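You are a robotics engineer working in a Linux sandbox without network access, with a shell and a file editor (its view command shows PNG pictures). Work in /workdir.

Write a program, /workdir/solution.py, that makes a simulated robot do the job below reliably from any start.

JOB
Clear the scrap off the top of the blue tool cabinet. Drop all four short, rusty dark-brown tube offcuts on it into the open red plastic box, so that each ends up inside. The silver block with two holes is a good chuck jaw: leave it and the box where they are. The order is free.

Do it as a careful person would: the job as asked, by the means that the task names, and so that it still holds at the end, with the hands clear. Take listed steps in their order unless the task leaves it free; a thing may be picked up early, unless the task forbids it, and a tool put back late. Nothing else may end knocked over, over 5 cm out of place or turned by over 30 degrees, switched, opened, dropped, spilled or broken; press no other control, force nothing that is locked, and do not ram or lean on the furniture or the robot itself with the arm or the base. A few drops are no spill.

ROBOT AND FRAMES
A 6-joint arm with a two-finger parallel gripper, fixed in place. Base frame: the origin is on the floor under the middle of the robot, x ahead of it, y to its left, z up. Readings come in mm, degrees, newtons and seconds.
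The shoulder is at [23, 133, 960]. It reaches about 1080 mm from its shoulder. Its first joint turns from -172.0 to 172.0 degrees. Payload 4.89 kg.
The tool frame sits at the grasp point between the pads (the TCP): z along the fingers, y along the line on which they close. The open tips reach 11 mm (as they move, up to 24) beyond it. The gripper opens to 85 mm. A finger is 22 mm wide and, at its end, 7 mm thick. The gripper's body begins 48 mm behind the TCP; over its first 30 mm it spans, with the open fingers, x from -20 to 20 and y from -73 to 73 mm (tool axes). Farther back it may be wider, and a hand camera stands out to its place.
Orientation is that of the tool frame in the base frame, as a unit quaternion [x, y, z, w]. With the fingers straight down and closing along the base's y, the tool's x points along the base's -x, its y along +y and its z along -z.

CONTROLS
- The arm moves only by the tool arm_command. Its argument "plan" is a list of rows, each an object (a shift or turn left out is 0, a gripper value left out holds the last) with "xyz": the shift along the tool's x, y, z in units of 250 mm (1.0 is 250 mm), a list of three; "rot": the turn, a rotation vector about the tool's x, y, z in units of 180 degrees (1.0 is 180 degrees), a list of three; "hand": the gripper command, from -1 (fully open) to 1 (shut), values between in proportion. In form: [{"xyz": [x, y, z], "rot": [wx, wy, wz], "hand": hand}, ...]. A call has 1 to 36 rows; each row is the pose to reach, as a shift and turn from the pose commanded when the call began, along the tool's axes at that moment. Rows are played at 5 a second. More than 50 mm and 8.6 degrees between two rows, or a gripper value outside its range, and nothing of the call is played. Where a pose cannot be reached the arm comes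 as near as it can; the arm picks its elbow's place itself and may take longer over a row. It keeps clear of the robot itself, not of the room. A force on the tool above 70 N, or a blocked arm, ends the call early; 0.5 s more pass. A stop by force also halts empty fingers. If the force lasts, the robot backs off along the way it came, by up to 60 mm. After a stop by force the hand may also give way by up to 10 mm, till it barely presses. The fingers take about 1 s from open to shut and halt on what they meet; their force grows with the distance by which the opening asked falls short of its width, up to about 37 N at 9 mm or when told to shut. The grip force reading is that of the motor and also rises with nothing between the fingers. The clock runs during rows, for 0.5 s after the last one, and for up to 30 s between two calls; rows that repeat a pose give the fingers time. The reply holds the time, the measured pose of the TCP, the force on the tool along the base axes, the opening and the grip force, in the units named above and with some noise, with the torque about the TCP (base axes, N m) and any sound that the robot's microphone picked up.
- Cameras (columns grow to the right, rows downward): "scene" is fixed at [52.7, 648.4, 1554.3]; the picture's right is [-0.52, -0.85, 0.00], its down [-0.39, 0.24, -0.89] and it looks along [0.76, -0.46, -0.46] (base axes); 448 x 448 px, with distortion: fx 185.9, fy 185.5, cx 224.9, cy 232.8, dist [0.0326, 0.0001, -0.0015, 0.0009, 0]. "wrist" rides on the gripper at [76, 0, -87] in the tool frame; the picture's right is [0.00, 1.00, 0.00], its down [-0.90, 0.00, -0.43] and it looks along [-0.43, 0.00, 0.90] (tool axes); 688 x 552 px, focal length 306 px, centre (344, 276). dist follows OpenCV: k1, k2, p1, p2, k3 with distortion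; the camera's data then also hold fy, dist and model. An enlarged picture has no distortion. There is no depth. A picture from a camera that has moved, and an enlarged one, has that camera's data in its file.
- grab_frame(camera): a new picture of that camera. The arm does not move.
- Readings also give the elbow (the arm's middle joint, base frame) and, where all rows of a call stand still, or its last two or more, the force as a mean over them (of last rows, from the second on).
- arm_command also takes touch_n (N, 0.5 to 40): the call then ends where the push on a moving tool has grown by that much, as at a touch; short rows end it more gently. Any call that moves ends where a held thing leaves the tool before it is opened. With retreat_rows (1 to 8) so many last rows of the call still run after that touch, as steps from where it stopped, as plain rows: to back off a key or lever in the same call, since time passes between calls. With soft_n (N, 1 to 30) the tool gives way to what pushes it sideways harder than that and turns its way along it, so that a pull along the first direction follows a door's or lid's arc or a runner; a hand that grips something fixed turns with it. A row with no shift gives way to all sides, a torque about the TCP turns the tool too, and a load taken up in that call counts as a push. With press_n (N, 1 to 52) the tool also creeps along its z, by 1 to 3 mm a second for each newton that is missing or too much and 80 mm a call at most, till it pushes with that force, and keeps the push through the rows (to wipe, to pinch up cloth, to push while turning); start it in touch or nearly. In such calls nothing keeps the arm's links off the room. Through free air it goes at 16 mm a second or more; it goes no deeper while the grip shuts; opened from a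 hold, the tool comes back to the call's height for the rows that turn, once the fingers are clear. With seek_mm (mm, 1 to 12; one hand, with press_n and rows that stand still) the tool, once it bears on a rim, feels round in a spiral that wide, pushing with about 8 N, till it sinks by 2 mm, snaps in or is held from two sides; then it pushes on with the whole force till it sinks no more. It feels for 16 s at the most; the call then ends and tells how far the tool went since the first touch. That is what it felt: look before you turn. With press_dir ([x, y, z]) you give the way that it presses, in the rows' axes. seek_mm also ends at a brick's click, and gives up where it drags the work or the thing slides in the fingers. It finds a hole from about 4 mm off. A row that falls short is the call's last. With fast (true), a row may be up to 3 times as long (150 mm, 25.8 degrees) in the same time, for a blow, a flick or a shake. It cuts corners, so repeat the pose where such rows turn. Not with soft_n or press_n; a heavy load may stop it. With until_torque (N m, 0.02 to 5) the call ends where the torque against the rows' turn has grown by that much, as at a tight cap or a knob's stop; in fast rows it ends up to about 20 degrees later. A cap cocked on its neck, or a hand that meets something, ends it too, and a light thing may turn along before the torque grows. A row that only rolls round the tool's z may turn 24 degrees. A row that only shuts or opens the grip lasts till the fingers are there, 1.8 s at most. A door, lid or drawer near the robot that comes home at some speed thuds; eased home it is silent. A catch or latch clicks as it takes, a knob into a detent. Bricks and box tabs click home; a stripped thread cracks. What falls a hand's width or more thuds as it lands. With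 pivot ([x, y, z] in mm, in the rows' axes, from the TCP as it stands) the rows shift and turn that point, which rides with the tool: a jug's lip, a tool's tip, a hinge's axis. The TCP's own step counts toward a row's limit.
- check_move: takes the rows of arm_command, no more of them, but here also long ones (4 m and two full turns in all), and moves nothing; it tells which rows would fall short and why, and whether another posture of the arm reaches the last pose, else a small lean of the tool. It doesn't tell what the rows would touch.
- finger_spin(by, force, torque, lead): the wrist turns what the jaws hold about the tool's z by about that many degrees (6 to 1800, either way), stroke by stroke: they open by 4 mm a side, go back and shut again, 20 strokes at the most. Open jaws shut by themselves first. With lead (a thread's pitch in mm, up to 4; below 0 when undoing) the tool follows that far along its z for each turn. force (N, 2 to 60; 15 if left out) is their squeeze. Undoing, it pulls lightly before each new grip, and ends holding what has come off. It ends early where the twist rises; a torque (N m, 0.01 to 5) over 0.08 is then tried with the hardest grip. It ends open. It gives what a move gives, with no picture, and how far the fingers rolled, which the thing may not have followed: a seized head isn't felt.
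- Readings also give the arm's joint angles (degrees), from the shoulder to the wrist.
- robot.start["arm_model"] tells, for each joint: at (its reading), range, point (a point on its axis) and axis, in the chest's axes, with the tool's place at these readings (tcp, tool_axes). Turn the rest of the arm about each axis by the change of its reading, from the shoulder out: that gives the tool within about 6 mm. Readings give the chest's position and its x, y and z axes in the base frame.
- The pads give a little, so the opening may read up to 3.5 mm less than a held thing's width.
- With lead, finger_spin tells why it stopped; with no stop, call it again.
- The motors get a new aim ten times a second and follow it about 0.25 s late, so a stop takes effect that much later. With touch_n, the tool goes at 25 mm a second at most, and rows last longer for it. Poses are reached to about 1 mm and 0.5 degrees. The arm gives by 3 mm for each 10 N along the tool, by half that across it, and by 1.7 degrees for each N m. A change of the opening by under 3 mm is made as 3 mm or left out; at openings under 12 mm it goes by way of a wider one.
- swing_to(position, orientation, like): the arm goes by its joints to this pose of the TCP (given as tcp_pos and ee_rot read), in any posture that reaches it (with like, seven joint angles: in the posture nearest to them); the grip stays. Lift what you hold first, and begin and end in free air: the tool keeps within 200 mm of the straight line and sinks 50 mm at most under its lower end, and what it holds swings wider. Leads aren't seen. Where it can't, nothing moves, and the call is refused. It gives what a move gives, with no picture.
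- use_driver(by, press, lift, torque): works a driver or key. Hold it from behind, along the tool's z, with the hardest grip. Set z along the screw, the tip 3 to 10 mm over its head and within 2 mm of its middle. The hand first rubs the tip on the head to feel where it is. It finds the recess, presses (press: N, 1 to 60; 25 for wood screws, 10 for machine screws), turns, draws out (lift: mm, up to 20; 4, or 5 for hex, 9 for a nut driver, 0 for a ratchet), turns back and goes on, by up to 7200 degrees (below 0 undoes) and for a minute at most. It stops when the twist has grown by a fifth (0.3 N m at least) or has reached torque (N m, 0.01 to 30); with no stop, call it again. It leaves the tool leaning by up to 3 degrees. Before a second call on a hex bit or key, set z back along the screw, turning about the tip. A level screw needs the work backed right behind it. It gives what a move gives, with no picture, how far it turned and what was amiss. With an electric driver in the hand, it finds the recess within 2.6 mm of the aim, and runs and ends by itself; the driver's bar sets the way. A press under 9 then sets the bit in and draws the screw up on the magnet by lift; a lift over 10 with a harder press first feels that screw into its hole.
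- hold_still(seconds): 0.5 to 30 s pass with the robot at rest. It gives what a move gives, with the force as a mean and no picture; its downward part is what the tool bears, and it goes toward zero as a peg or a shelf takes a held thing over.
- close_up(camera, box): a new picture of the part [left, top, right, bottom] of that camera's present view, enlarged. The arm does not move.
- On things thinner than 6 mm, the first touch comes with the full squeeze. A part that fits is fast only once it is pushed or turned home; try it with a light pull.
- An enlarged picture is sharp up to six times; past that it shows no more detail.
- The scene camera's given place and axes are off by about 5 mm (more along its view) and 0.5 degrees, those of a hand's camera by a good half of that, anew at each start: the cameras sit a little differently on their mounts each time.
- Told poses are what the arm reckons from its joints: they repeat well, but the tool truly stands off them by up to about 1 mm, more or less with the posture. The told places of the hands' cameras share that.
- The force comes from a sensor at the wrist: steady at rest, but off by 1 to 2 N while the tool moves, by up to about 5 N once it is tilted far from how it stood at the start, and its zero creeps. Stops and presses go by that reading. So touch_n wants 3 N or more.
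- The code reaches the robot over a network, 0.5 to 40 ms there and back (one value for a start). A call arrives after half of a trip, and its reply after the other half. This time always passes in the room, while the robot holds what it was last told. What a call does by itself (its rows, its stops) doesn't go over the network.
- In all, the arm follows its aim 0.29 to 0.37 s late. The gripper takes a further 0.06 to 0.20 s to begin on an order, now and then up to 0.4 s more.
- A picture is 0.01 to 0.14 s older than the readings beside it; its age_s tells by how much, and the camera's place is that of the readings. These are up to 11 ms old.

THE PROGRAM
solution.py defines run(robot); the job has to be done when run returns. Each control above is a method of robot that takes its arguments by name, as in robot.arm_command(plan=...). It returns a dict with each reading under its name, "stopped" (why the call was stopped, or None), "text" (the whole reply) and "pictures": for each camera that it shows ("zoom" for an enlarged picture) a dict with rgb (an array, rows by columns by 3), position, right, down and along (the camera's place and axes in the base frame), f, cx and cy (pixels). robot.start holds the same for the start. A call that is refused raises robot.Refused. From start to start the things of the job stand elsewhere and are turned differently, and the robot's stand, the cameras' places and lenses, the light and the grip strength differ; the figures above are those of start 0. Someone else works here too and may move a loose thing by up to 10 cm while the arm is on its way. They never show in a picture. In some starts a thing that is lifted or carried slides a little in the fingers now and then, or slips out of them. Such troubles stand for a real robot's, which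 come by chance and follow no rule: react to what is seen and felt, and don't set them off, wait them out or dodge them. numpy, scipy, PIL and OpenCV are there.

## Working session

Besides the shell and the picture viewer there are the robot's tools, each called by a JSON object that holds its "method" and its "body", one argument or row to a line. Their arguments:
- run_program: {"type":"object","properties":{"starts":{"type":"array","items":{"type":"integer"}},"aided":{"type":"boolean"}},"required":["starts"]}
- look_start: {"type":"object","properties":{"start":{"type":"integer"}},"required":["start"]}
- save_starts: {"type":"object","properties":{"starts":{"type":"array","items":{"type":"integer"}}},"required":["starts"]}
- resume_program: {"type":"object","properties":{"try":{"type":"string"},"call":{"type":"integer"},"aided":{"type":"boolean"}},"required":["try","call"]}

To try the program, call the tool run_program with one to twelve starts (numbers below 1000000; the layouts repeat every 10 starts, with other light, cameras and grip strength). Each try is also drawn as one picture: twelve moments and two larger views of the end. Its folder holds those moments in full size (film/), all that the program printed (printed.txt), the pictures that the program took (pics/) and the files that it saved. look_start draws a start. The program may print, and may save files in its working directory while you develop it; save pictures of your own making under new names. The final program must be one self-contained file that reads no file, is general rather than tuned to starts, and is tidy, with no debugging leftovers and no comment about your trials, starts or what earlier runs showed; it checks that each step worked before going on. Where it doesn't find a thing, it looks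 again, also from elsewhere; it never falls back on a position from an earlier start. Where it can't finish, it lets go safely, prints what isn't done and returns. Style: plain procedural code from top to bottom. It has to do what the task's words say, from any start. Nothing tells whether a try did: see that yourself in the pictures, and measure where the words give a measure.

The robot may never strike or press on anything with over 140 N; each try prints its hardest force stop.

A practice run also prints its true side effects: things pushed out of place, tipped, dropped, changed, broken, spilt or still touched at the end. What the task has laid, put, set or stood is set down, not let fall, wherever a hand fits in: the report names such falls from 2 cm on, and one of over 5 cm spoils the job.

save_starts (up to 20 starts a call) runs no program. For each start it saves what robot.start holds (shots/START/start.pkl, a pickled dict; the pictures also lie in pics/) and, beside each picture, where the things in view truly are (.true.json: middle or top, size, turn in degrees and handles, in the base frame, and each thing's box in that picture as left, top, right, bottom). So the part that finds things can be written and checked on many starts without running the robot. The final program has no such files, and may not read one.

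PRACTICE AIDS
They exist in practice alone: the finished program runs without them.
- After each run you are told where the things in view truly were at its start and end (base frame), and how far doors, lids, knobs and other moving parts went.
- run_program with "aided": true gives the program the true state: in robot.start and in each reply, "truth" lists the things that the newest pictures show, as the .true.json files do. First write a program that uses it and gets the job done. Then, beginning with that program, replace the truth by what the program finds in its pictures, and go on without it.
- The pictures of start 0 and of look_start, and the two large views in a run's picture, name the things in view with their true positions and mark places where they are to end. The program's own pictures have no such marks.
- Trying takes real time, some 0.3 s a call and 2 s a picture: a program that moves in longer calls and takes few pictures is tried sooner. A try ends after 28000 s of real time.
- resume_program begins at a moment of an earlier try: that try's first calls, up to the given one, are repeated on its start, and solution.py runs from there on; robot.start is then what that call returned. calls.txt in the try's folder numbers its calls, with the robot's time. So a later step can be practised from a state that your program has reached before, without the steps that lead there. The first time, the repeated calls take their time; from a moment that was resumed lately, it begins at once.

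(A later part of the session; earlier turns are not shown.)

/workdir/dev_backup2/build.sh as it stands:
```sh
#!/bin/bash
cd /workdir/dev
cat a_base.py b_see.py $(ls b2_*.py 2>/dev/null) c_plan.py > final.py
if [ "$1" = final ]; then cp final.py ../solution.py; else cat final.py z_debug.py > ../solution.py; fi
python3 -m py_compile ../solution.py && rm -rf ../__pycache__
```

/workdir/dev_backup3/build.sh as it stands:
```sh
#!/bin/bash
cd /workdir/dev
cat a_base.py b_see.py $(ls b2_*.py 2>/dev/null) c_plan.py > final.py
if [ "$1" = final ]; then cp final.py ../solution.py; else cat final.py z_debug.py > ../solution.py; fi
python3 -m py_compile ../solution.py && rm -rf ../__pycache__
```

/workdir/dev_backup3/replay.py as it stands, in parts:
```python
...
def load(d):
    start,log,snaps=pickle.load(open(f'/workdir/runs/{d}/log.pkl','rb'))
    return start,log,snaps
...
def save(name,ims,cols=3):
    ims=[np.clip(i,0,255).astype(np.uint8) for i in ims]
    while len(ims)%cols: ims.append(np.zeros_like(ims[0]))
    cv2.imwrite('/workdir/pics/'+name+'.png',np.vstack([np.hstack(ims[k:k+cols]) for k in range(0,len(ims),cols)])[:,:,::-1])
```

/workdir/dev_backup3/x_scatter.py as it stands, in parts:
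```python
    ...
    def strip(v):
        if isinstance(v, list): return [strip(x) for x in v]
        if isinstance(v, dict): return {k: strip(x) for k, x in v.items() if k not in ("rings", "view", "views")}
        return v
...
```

View /workdir/dev/chk030.png

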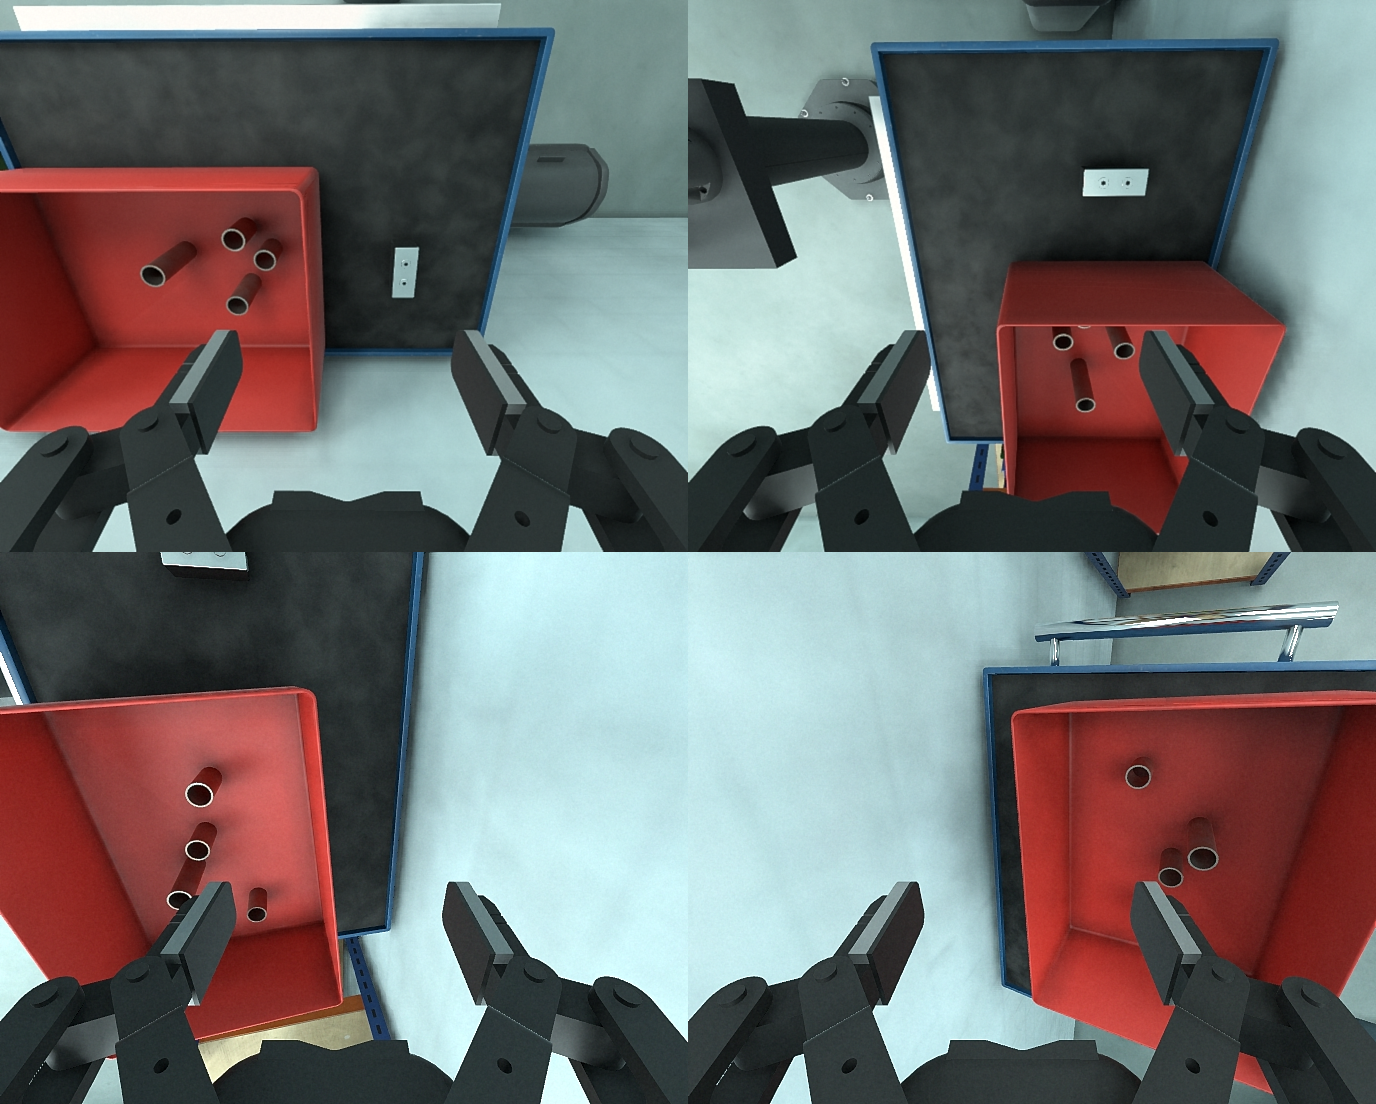

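```bash
cd /workdir; cat > dev/seq.py <<'E'
import sys,glob,json,re,numpy as np
for d in sorted(glob.glob(f'/workdir/runs/{sys.argv[1]}_*')):
    calls=[l.split() for l in open(d+'/calls.txt') if l.strip()]
    fs=sorted(glob.glob(d+'/pics/*_wrist.json'))
    ps=[json.load(open(f)) for f in fs]
    s=''; 
    g=[c for c in calls if c[3]=='grab_frame']
    ps=ps[-len(g):]; fs=fs[-len(g):]
    k=0; n=0
    for c in calls:
        if c[3]=='grab_frame':
            z=ps[k]['position'][2]
            s+=(f'{n}' if n!=1 else '')+('S' if abs(z-1390)<8 else 'c' if z<1250 else 'h'); n=0; k+=1
        else: n+=1
    print(d[-4:],len(calls),s)
E
python3 dev/seq.py 030
```

```text
3000 74 hSShc4h4SShc4h4SShc4h4SShc4h4SSSS
3001 100 hSSSSShc4h4SSSSSShc4h4SSSSSSShc4h4SSSShc4h4SSS
3002 96 hSShc4h4SShc4h4SShc2SShc6SShc4h4SShc4h4SSSS
3003 74 hSShc4h4SShc4h4SShc4h4SShc4h4SSSS
3004 74 hSShc4h4SShc4h4SShc4h4SShc4h4SSSS
3005 87 hSShc6SShc4h4SShc4h4SShc4h4SShc4h4SSSS
3006 100 hSShc6SShc4h4SShc4h4SShc6SShc4h4SShc4h4SSSS
3007 92 hSShc2SShc6SShc4h4SShc4h4SShc4h4SShc4h4SS
3008 119 hSShc6SShc6SSShc4h4SSShc4h4SSShc7SSShc5h4SShc4h4SS
3009 96 hSShc4h4Shhc6hShc2Shhc4h4hShc4h4hShhc4h4ShS
```

{"method": "run_program", "body": {
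  "starts": [4110,4221,4332,4443,4554,4665,4776,4887,4998,5109]
}}

```text
start 4110: the program ran to its end; ended at 219 s after 74 calls; force stops 0; side effects: none; picture: runs/031_start4110/film.png
truly, at the start (base frame, mm): rusty offcut middle [743.0, 9.0, 985.0], turned 22.0 degrees; scrap box middle [760.0, -246.0, 1045.0], turned 0.0 degrees; rusty offcut middle [576.0, 48.0, 989.0], turned -63.0 degrees; rusty offcut middle [657.0, 165.0, 1005.0], turned -90.0 degrees; rusty offcut middle [611.0, 167.0, 997.0], turned -4.0 degrees
truly, at the end (base frame, mm): rusty offcut middle [825.0, -154.0, 989.0], turned 82.0 degrees; scrap box middle [760.0, -246.0, 1045.0], turned 0.0 degrees; rusty offcut middle [746.0, -154.0, 993.0], turned -63.0 degrees; rusty offcut middle [720.0, -206.0, 1009.0], turned -30.0 degrees; rusty offcut middle [719.0, -285.0, 1001.0], turned 26.0 degrees; top tool cabinet drawer middle [661.0, -150.0, 872.0], slid to 0.0 (shut 0.0, open 375.0)
truly, parts that move: top tool cabinet drawer slides from 0 (shut) to 375 (open) mm: 0 at the start, 0 to 0 on the way, 0 at the end; second tool cabinet drawer slides from 0 (shut) to 375 (open) mm: 0 at the start, 0 to 0 on the way, 0 at the end; third tool cabinet drawer slides from 0 (shut) to 375 (open) mm: 0 at the start, 0 to 0 on the way, 0 at the end; fourth tool cabinet drawer slides from 0 (shut) to 375 (open) mm: 0 at the start, 0 to 0 on the way, 0 at the end
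Done: all 4 offcuts are in the box.

start 4221: the program ran to its end; ended at 256 s after 86 calls; force stops 0; side effects: none; picture: runs/031_start4221/film.png
truly, at the start (base frame, mm): rusty offcut middle [864.0, 208.0, 985.0], turned -98.0 degrees; scrap box middle [814.0, -230.0, 1045.0], turned 0.0 degrees; rusty offcut middle [563.0, 45.0, 989.0], turned -176.0 degrees; rusty offcut middle [939.0, 205.0, 1005.0], turned -158.0 degrees; rusty offcut middle [569.0, 128.0, 997.0], turned -8.0 degrees
truly, at the end (base frame, mm): rusty offcut middle [774.0, -190.0, 989.0], turned -38.0 degrees; scrap box middle [814.0, -230.0, 1045.0], turned 0.0 degrees; rusty offcut middle [776.0, -132.0, 993.0], turned -144.0 degrees; rusty offcut middle [830.0, -218.0, 1009.0], turned 173.0 degrees; rusty offcut middle [864.0, -135.0, 1001.0], turned -8.0 degrees
truly, parts that move: top tool cabinet drawer slides from 0 (shut) to 375 (open) mm: 0 at the start, 0 to 0 on the way, 0 at the end; second tool cabinet drawer slides from 0 (shut) to 375 (open) mm: 0 at the start, 0 to 0 on the way, 0 at the end; third tool cabinet drawer slides from 0 (shut) to 375 (open) mm: 0 at the start, 0 to 0 on the way, 0 at the end; fourth tool cabinet drawer slides from 0 (shut) to 375 (open) mm: 0 at the start, 0 to 0 on the way, 0 at the end
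Done: all 4 offcuts are in the box.

start 4332: the program ran to its end; ended at 216 s after 74 calls; force stops 0; side effects: none; picture: runs/031_start4332/film.png
truly, at the start (base frame, mm): rusty offcut middle [750.0, 137.0, 985.0], turned 172.0 degrees; scrap box middle [625.0, -280.0, 1045.0], turned 0.0 degrees; rusty offcut middle [597.0, 88.0, 989.0], turned 22.0 degrees; rusty offcut middle [834.0, -46.0, 1005.0], turned -90.0 degrees; rusty offcut middle [577.0, 159.0, 997.0], turned 73.0 degrees; soft chuck jaw middle [615.0, 40.0, 980.0], turned 0.0 degrees
truly, at the end (base frame, mm): rusty offcut middle [666.0, -190.0, 989.0], turned 172.0 degrees; scrap box middle [625.0, -280.0, 1045.0], turned 0.0 degrees; rusty offcut middle [667.0, -268.0, 993.0], turned 20.0 degrees; rusty offcut middle [640.0, -351.0, 1009.0], turned -90.0 degrees; rusty offcut middle [587.0, -189.0, 1001.0], turned 72.0 degrees; soft chuck jaw middle [615.0, 40.0, 980.0], turned 0.0 degrees; top tool cabinet drawer middle [561.0, -150.0, 872.0], slid to 0.0 (shut 0.0, open 375.0)
truly, parts that move: top tool cabinet drawer slides from 0 (shut) to 375 (open) mm: 0 at the start, 0 to 0 on the way, 0 at the end; second tool cabinet drawer slides from 0 (shut) to 375 (open) mm: 0 at the start, 0 to 0 on the way, 0 at the end; third tool cabinet drawer slides from 0 (shut) to 375 (open) mm: 0 at the start, 0 to 0 on the way, 0 at the end; fourth tool cabinet drawer slides from 0 (shut) to 375 (open) mm: 0 at the start, 0 to 0 on the way, 0 at the end
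Done: all 4 offcuts are in the box.

start 4443: the program ran to its end; ended at 379 s after 134 calls; force stops 0; side effects: none; picture: runs/031_start4443/film.png
truly, at the start (base frame, mm): rusty offcut middle [719.0, 156.0, 985.0], turned 99.0 degrees; scrap box middle [760.0, -241.0, 1045.0], turned 0.0 degrees; rusty offcut middle [579.0, 103.0, 989.0], turned -89.0 degrees; rusty offcut middle [959.0, 27.0, 1005.0], turned -81.0 degrees; rusty offcut middle [634.0, 65.0, 997.0], turned -8.0 degrees
truly, at the end (base frame, mm): rusty offcut middle [718.0, -310.0, 989.0], turned 98.0 degrees; scrap box middle [760.0, -241.0, 1045.0], turned 0.0 degrees; rusty offcut middle [747.0, -257.0, 993.0], turned -89.0 degrees; rusty offcut middle [830.0, -152.0, 1009.0], turned -81.0 degrees; rusty offcut middle [747.0, -152.0, 1001.0], turned -8.0 degrees; soft chuck jaw middle [750.0, 79.0, 980.0], turned 0.0 degrees; top tool cabinet drawer middle [661.0, -150.0, 872.0], slid to 0.0 (shut 0.0, open 375.0)
truly, parts that move: top tool cabinet drawer slides from 0 (shut) to 375 (open) mm: 0 at the start, 0 to 0 on the way, 0 at the end; second tool cabinet drawer slides from 0 (shut) to 375 (open) mm: 0 at the start, 0 to 0 on the way, 0 at the end; third tool cabinet drawer slides from 0 (shut) to 375 (open) mm: 0 at the start, 0 to 0 on the way, 0 at the end; fourth tool cabinet drawer slides from 0 (shut) to 375 (open) mm: 0 at the start, 0 to 0 on the way, 0 at the end
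Done: all 4 offcuts are in the box.

start 4554: the program ran to its end; ended at 220 s after 74 calls; force stops 0; side effects: none; picture: runs/031_start4554/film.png
truly, at the start (base frame, mm): rusty offcut middle [753.0, -43.0, 985.0], turned -91.0 degrees; scrap box middle [632.0, -282.0, 1045.0], turned 180.0 degrees; rusty offcut middle [553.0, -51.0, 989.0], turned 175.0 degrees; rusty offcut middle [811.0, -11.0, 1005.0], turned -161.0 degrees; rusty offcut middle [509.0, 18.0, 997.0], turned -110.0 degrees
truly, at the end (base frame, mm): rusty offcut middle [589.0, -375.0, 989.0], turned 179.0 degrees; scrap box middle [632.0, -282.0, 1045.0], turned 180.0 degrees; rusty offcut middle [563.0, -247.0, 993.0], turned 146.0 degrees; rusty offcut middle [673.0, -296.0, 1009.0], turned -161.0 degrees; rusty offcut middle [646.0, -191.0, 1001.0], turned -110.0 degrees; soft chuck jaw middle [586.0, 40.0, 980.0], turned 0.0 degrees
truly, parts that move: top tool cabinet drawer slides from 0 (shut) to 375 (open) mm: 0 at the start, 0 to 0 on the way, 0 at the end; second tool cabinet drawer slides from 0 (shut) to 375 (open) mm: 0 at the start, 0 to 0 on the way, 0 at the end; third tool cabinet drawer slides from 0 (shut) to 375 (open) mm: 0 at the start, 0 to 0 on the way, 0 at the end; fourth tool cabinet drawer slides from 0 (shut) to 375 (open) mm: 0 at the start, 0 to 0 on the way, 0 at the end
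Done: all 4 offcuts are in the box.

start 4665: the program ran to its end; ended at 235 s after 83 calls; force stops 0; side effects: none; picture: runs/031_start4665/film.png
truly, at the start (base frame, mm): rusty offcut middle [797.0, 187.0, 985.0], turned -66.0 degrees; scrap box middle [747.0, -230.0, 1045.0], turned 0.0 degrees; rusty offcut middle [544.0, 163.0, 989.0], turned -117.0 degrees; rusty offcut middle [717.0, 143.0, 1005.0], turned -119.0 degrees; rusty offcut middle [621.0, 50.0, 997.0], turned 3.0 degrees
truly, at the end (base frame, mm): rusty offcut middle [735.0, -139.0, 989.0], turned -65.0 degrees; scrap box middle [747.0, -230.0, 1045.0], turned 0.0 degrees; rusty offcut middle [735.0, -296.0, 993.0], turned -111.0 degrees; rusty offcut middle [735.0, -242.0, 1009.0], turned -118.0 degrees; rusty offcut middle [761.0, -192.0, 1001.0], turned 3.0 degrees; soft chuck jaw middle [737.0, 90.0, 980.0], turned 0.0 degrees; top tool cabinet drawer middle [611.0, -100.0, 872.0], slid to 0.0 (shut 0.0, open 375.0)
truly, parts that move: top tool cabinet drawer slides from 0 (shut) to 375 (open) mm: 0 at the start, 0 to 0 on the way, 0 at the end; second tool cabinet drawer slides from 0 (shut) to 375 (open) mm: 0 at the start, 0 to 0 on the way, 0 at the end; third tool cabinet drawer slides from 0 (shut) to 375 (open) mm: 0 at the start, 0 to 0 on the way, 0 at the end; fourth tool cabinet drawer slides from 0 (shut) to 375 (open) mm: 0 at the start, 0 to 0 on the way, 0 at the end
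Done: all 4 offcuts are in the box.

start 4776: the program ran to its end; ended at 206 s after 74 calls; force stops 0; side effects: none; picture: runs/031_start4776/film.png
truly, at the start (base frame, mm): rusty offcut middle [797.0, 150.0, 985.0], turned 16.0 degrees; scrap box middle [753.0, -241.0, 1045.0], turned -180.0 degrees; rusty offcut middle [546.0, -105.0, 989.0], turned 45.0 degrees; rusty offcut middle [690.0, -4.0, 1005.0], turned -175.0 degrees; rusty offcut middle [526.0, -17.0, 997.0], turned 31.0 degrees
truly, at the end (base frame, mm): rusty offcut middle [740.0, -251.0, 989.0], turned 16.0 degrees; scrap box middle [753.0, -241.0, 1045.0], turned -180.0 degrees; rusty offcut middle [817.0, -148.0, 993.0], turned 45.0 degrees; rusty offcut middle [713.0, -304.0, 1009.0], turned -175.0 degrees; rusty offcut middle [737.0, -147.0, 1001.0], turned 31.0 degrees
truly, parts that move: top tool cabinet drawer slides from 0 (shut) to 375 (open) mm: 0 at the start, 0 to 0 on the way, 0 at the end; second tool cabinet drawer slides from 0 (shut) to 375 (open) mm: 0 at the start, 0 to 0 on the way, 0 at the end; third tool cabinet drawer slides from 0 (shut) to 375 (open) mm: 0 at the start, 0 to 0 on the way, 0 at the end; fourth tool cabinet drawer slides from 0 (shut) to 375 (open) mm: 0 at the start, 0 to 0 on the way, 0 at the end
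Done: all 4 offcuts are in the box.

start 4887: the program ran to its end; ended at 198 s after 70 calls; force stops 0; side effects: none; picture: runs/031_start4887/film.png
truly, at the start (base frame, mm): rusty offcut middle [714.0, -19.0, 985.0], turned 45.0 degrees; scrap box middle [826.0, -330.0, 1045.0], turned 0.0 degrees; rusty offcut middle [563.0, -283.0, 989.0], turned 144.0 degrees; rusty offcut middle [801.0, -66.0, 1005.0], turned -156.0 degrees; rusty offcut middle [589.0, 8.0, 997.0], turned 166.0 degrees
truly, at the end (base frame, mm): rusty offcut middle [791.0, -203.0, 989.0], turned 106.0 degrees; scrap box middle [826.0, -330.0, 1045.0], turned 0.0 degrees; rusty offcut middle [789.0, -298.0, 993.0], turned 114.0 degrees; rusty offcut middle [797.0, -395.0, 1009.0], turned -157.0 degrees; rusty offcut middle [850.0, -213.0, 1001.0], turned 165.0 degrees; soft chuck jaw middle [816.0, -10.0, 980.0], turned 0.0 degrees
truly, parts that move: top tool cabinet drawer slides from 0 (shut) to 375 (open) mm: 0 at the start, 0 to 0 on the way, 0 at the end; second tool cabinet drawer slides from 0 (shut) to 375 (open) mm: 0 at the start, 0 to 0 on the way, 0 at the end; third tool cabinet drawer slides from 0 (shut) to 375 (open) mm: 0 at the start, 0 to 0 on the way, 0 at the end; fourth tool cabinet drawer slides from 0 (shut) to 375 (open) mm: 0 at the start, 0 to 0 on the way, 0 at the end
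Done: all 4 offcuts are in the box.

start 4998: the program ran to its end; ended at 324 s after 120 calls; force stops 0; side effects: none; picture: runs/031_start4998/film.png
truly, at the start (base frame, mm): rusty offcut middle [780.0, -88.0, 985.0], turned -26.0 degrees; scrap box middle [705.0, -293.0, 1045.0], turned -87.0 degrees; rusty offcut middle [625.0, 74.0, 989.0], turned -156.0 degrees; rusty offcut middle [891.0, -27.0, 1005.0], turned -49.0 degrees; rusty offcut middle [626.0, -2.0, 997.0], turned -63.0 degrees
truly, at the end (base frame, mm): rusty offcut middle [798.0, -329.0, 989.0], turned -32.0 degrees; scrap box middle [705.0, -294.0, 1045.0], turned -87.0 degrees; rusty offcut middle [690.0, -369.0, 979.0], turned 154.0 degrees; rusty offcut middle [663.0, -254.0, 1009.0], turned -52.0 degrees; rusty offcut middle [741.0, -251.0, 1001.0], turned -58.0 degrees
truly, parts that move: top tool cabinet drawer slides from 0 (shut) to 375 (open) mm: 0 at the start, 0 to 0 on the way, 0 at the end; second tool cabinet drawer slides from 0 (shut) to 375 (open) mm: 0 at the start, 0 to 0 on the way, 0 at the end; third tool cabinet drawer slides from 0 (shut) to 375 (open) mm: 0 at the start, 0 to 0 on the way, 0 at the end; fourth tool cabinet drawer slides from 0 (shut) to 375 (open) mm: 0 at the start, 0 to 0 on the way, 0 at the end
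Done: all 4 offcuts are in the box.

start 5109: the program ran to its end; ended at 214 s after 72 calls; force stops 0; side effects: none; picture: runs/031_start5109/film.png
truly, at the start (base frame, mm): rusty offcut middle [885.0, -228.0, 985.0], turned -98.0 degrees; scrap box middle [650.0, -256.0, 1045.0], turned -177.0 degrees; rusty offcut middle [707.0, 6.0, 989.0], turned -58.0 degrees; rusty offcut middle [664.0, 129.0, 1005.0], turned -20.0 degrees; rusty offcut middle [549.0, 141.0, 997.0], turned 94.0 degrees
truly, at the end (base frame, mm): rusty offcut middle [696.0, -344.0, 989.0], turned -69.0 degrees; scrap box middle [650.0, -256.0, 1045.0], turned -177.0 degrees; rusty offcut middle [613.0, -296.0, 993.0], turned -58.0 degrees; rusty offcut middle [660.0, -213.0, 1009.0], turned -19.0 degrees; rusty offcut middle [633.0, -164.0, 1001.0], turned 94.0 degrees; soft chuck jaw middle [700.0, 74.0, 980.0], turned 0.0 degrees
truly, parts that move: top tool cabinet drawer slides from 0 (shut) to 375 (open) mm: 0 at the start, 0 to 0 on the way, 0 at the end; second tool cabinet drawer slides from 0 (shut) to 375 (open) mm: 0 at the start, 0 to 0 on the way, 0 at the end; third tool cabinet drawer slides from 0 (shut) to 375 (open) mm: 0 at the start, 0 to 0 on the way, 0 at the end; fourth tool cabinet drawer slides from 0 (shut) to 375 (open) mm: 0 at the start, 0 to 0 on the way, 0 at the end
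Done: all 4 offcuts are in the box.
```

```bash
cd /workdir; python3 dev/seq.py 031; cat > dev/sheet.py <<'E'
import sys,glob,json
from PIL import Image,ImageDraw
d=glob.glob(f'/workdir/runs/*{sys.argv[1]}')[-1]
fs=sorted(glob.glob(d+'/pics/*_wrist.png'))[1:]
a,b=int(sys.argv[2]),int(sys.argv[3]); fs=fs[a:b]
W=int(sys.argv[4]) if len(sys.argv)>4 else 6
w=1600//W; h=int(w*552/688)
im=Image.new('RGB',(W*w,h*((len(fs)+W-1)//W)))
for k,f in enumerate(fs):
    t=Image.open(f).resize((w,h),Image.LANCZOS); ImageDraw.Draw(t).text((3,3),f'{a+k} '+f.split('/')[-1][:3],fill=(255,255,0)); im.paste(t,(w*(k%W),h*(k//W)))
im.save('/workdir/dev/sheet.png')
E
python3 dev/sheet.py 4443 0 48 7
```

```text
4110 74 hSShc4h4SShc4h4SShc4h4SShc4h4SSSS
4221 86 hSSShc4h4SSSShc4h4SSSShc4h4SSSShc4h4SSS
4332 74 hSShc4h4SShc4h4SShc4h4SShc4h4SSSS
4443 134 hSShc4h4SShc4h4SShc3SShc3SShc3SShc4h4SShc3SShc3SShc3SShc4h4SSSS
4554 74 hSShc4h4SShc4h4SShc4h4SShc4h4SSSS
4665 83 hSShc2SShc4h4SShc4h4SShc4h4SShc4h4SSSS
4776 74 hSShc4h4SShc4h4SShc4h4SShc4h4SSSS
4887 70 hSShc4h4SShc4h4SShc4h4SShc4h4SS
4998 120 hSSShc6SShc6SSShc4h4SSShc4h4SSShc6SSShc5h4SShc4h4SS
5109 72 hSShc4h4SShc4h4SShc4h4SShc4h4SSS
```

View /workdir/dev/sheet.png

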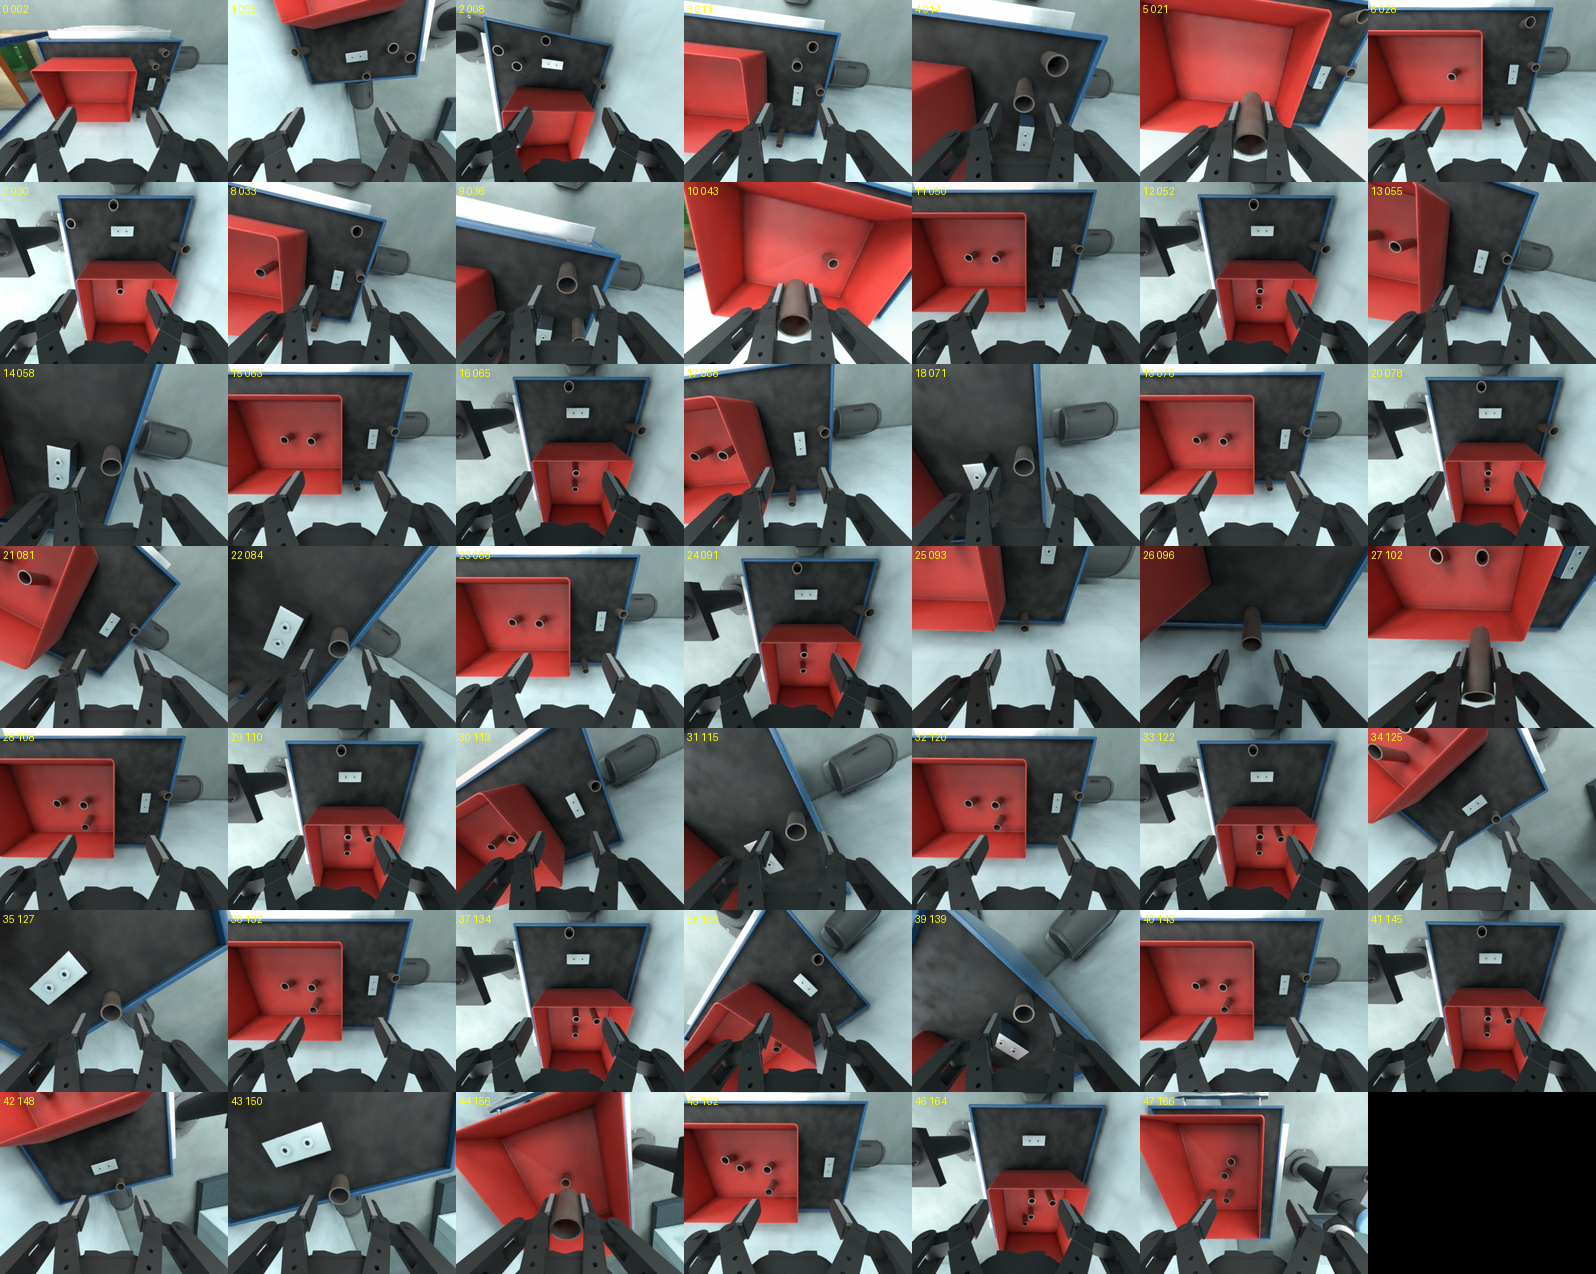

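```bash
cd /workdir/dev; cp final.py final_v031.py; cat z_debug.py; ./build.sh
```

```text
import pickle as _pickle, time as _time, traceback as _tb
np.set_printoptions(precision=1, suppress=True, linewidth=220)
_run = run
_f = open("log.txt", "w")
def _p(*a): print(*a, file=_f, flush=True)
_log, _snaps = [], []
class _Proxy:
    def __init__(self, robot):
        self._r = robot; self.start = robot.start; self.Refused = robot.Refused
    def __getattr__(self, name):
        def call(**kw):
            r = getattr(self._r, name)(**kw)
            _log.append((name, kw, r))
            if name == "arm_command":
                if r["stopped"] and not ("touch_n" in kw and "as much as was asked" in r["stopped"] and (r["grasp_force"] > 8 or r["tcp_pos"][2] < 1000)): print(f"#{len(_log)} {r['tcp_pos']} w={r['grip_width']}", r["stopped"][17:45])
                _p(f"  #{len(_log)} t={r['time']} rows={len(kw['plan'])} {'touch' if 'touch_n' in kw else ''} tcp={r['tcp_pos']} w={r['grip_width']} g={r['grasp_force']} f={r['force']}", r["stopped"] or "", r.get("sound", ""))
            else:
                _p(f"  #{len(_log)} {name}")
            return r
        return call
def _fmt(t): return f"{'S' if stands(t) else 'L'}{t['centre']}L{t['length']:.0f}" + ("" if stands(t) else f"@{heading(t['axis']):.0f}")
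def _wrap(name, show):
    f = globals()[name]
    def g(*a, **k):
        t = _time.process_time(); r = f(*a, **k)
        if name == "recheck" and not r: print(f"#{len(_log)} recheck False", a[2])
        _p(name, f"({_time.process_time()-t:.1f}s)", show(r, *a)); return r
    globals()[name] = g
def _stock(r, job, *a):
    _snaps.append((len(_log), {k: _strip(v) for k, v in job.items() if k not in ("robot", "reading")}))
    return f"top {' '.join(map(_fmt, job['on_top']))} | in {' '.join(map(_fmt, job['in_box']))} | cab {block_values(job['cabinet'])[[0,1,3,4]]} box {block_values(job['box'])} jaw {job['jaw'] and job['jaw']['centre']}"
def _strip(v):
    if isinstance(v, list): return [_strip(x) for x in v]
    if isinstance(v, dict): return {k: _strip(x) for k, x in v.items() if k not in ("rings", "view", "views")}
    return v
_wrap("first_survey", lambda r, job: f"mount {job['mount']} cab {job['cabinet'] and block_values(job['cabinet'])}")
_wrap("take_stock", _stock)
_wrap("choose_pick", lambda p, job: p and f"{_fmt(p['tube'])} score {p['score']:.1f} open {p['opening']} z {p['way'][0][1][:,2].round(2).tolist()} yaw {heading(p['way'][0][1][:,1])-90:.0f} {p['way'][0][0]} {p['way'][2][0]}")
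_wrap("search_pick", lambda p, *a: (print("search", p and round(2 * p["score"], 1)), p and p["score"])[1])
_wrap("recheck", lambda r, job, p, *a: f"{r} {_fmt(p['tube'])}")
_wrap("put_back", lambda r, *a: print("PUT BACK"))
_wrap("plan_push", lambda r, *a: (print("push", r and (r[1][0], r[3][0])), r and (r[1][0], r[3][0]))[1])
_wrap("plan_drop", lambda r, *a: r and f"{len(r[0])} {r[1][0]} z {r[1][1][:,2].round(2).tolist()}")
def run(robot):
    try:
        _run(_Proxy(robot))
    finally:
        _pickle.dump((robot.start, _log, _snaps), open("log.pkl", "wb"))
```

{"method": "run_program", "body": {
  "starts": [4443,3001]
}}

```text
start 4443: the program ran to its end; ended at 420 s after 142 calls; force stops 0; side effects: none; picture: runs/032_start4443/film.png
truly, at the start (base frame, mm): rusty offcut middle [719.0, 156.0, 985.0], turned 99.0 degrees; scrap box middle [760.0, -241.0, 1045.0], turned 0.0 degrees; rusty offcut middle [579.0, 103.0, 989.0], turned -89.0 degrees; rusty offcut middle [959.0, 27.0, 1005.0], turned -81.0 degrees; rusty offcut middle [634.0, 65.0, 997.0], turned -8.0 degrees
truly, at the end (base frame, mm): rusty offcut middle [719.0, -309.0, 989.0], turned 99.0 degrees; scrap box middle [760.0, -241.0, 1045.0], turned 0.0 degrees; rusty offcut middle [746.0, -258.0, 993.0], turned -89.0 degrees; rusty offcut middle [857.0, -179.0, 1009.0], turned -81.0 degrees
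truly, parts that move: top tool cabinet drawer slides from 0 (shut) to 375 (open) mm: 0 at the start, 0 to 0 on the way, 0 at the end; second tool cabinet drawer slides from 0 (shut) to 375 (open) mm: 0 at the start, 0 to 0 on the way, 0 at the end; third tool cabinet drawer slides from 0 (shut) to 375 (open) mm: 0 at the start, 0 to 0 on the way, 0 at the end; fourth tool cabinet drawer slides from 0 (shut) to 375 (open) mm: 0 at the start, 0 to 0 on the way, 0 at the end
Done: all 4 offcuts are in the box.

start 3001: the program ran to its end; ended at 272 s after 90 calls; force stops 0; side effects: none; picture: runs/032_start3001/film.png
truly, at the start (base frame, mm): rusty offcut middle [864.0, 208.0, 985.0], turned -98.0 degrees; scrap box middle [814.0, -230.0, 1045.0], turned 0.0 degrees; rusty offcut middle [563.0, 45.0, 989.0], turned -176.0 degrees; rusty offcut middle [939.0, 205.0, 1005.0], turned -158.0 degrees; rusty offcut middle [569.0, 128.0, 997.0], turned -8.0 degrees
truly, at the end (base frame, mm): rusty offcut middle [774.0, -191.0, 989.0], turned -38.0 degrees; scrap box middle [814.0, -230.0, 1045.0], turned 0.0 degrees; rusty offcut middle [775.0, -139.0, 993.0], turned -146.0 degrees; rusty offcut middle [830.0, -217.0, 1009.0], turned 172.0 degrees; rusty offcut middle [866.0, -135.0, 1001.0], turned -9.0 degrees
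truly, parts that move: top tool cabinet drawer slides from 0 (shut) to 375 (open) mm: 0 at the start, 0 to 0 on the way, 0 at the end; second tool cabinet drawer slides from 0 (shut) to 375 (open) mm: 0 at the start, 0 to 0 on the way, 0 at the end; third tool cabinet drawer slides from 0 (shut) to 375 (open) mm: 0 at the start, 0 to 0 on the way, 0 at the end; fourth tool cabinet drawer slides from 0 (shut) to 375 (open) mm: 0 at the start, 0 to 0 on the way, 0 at the end
Done: all 4 offcuts are in the box.
```

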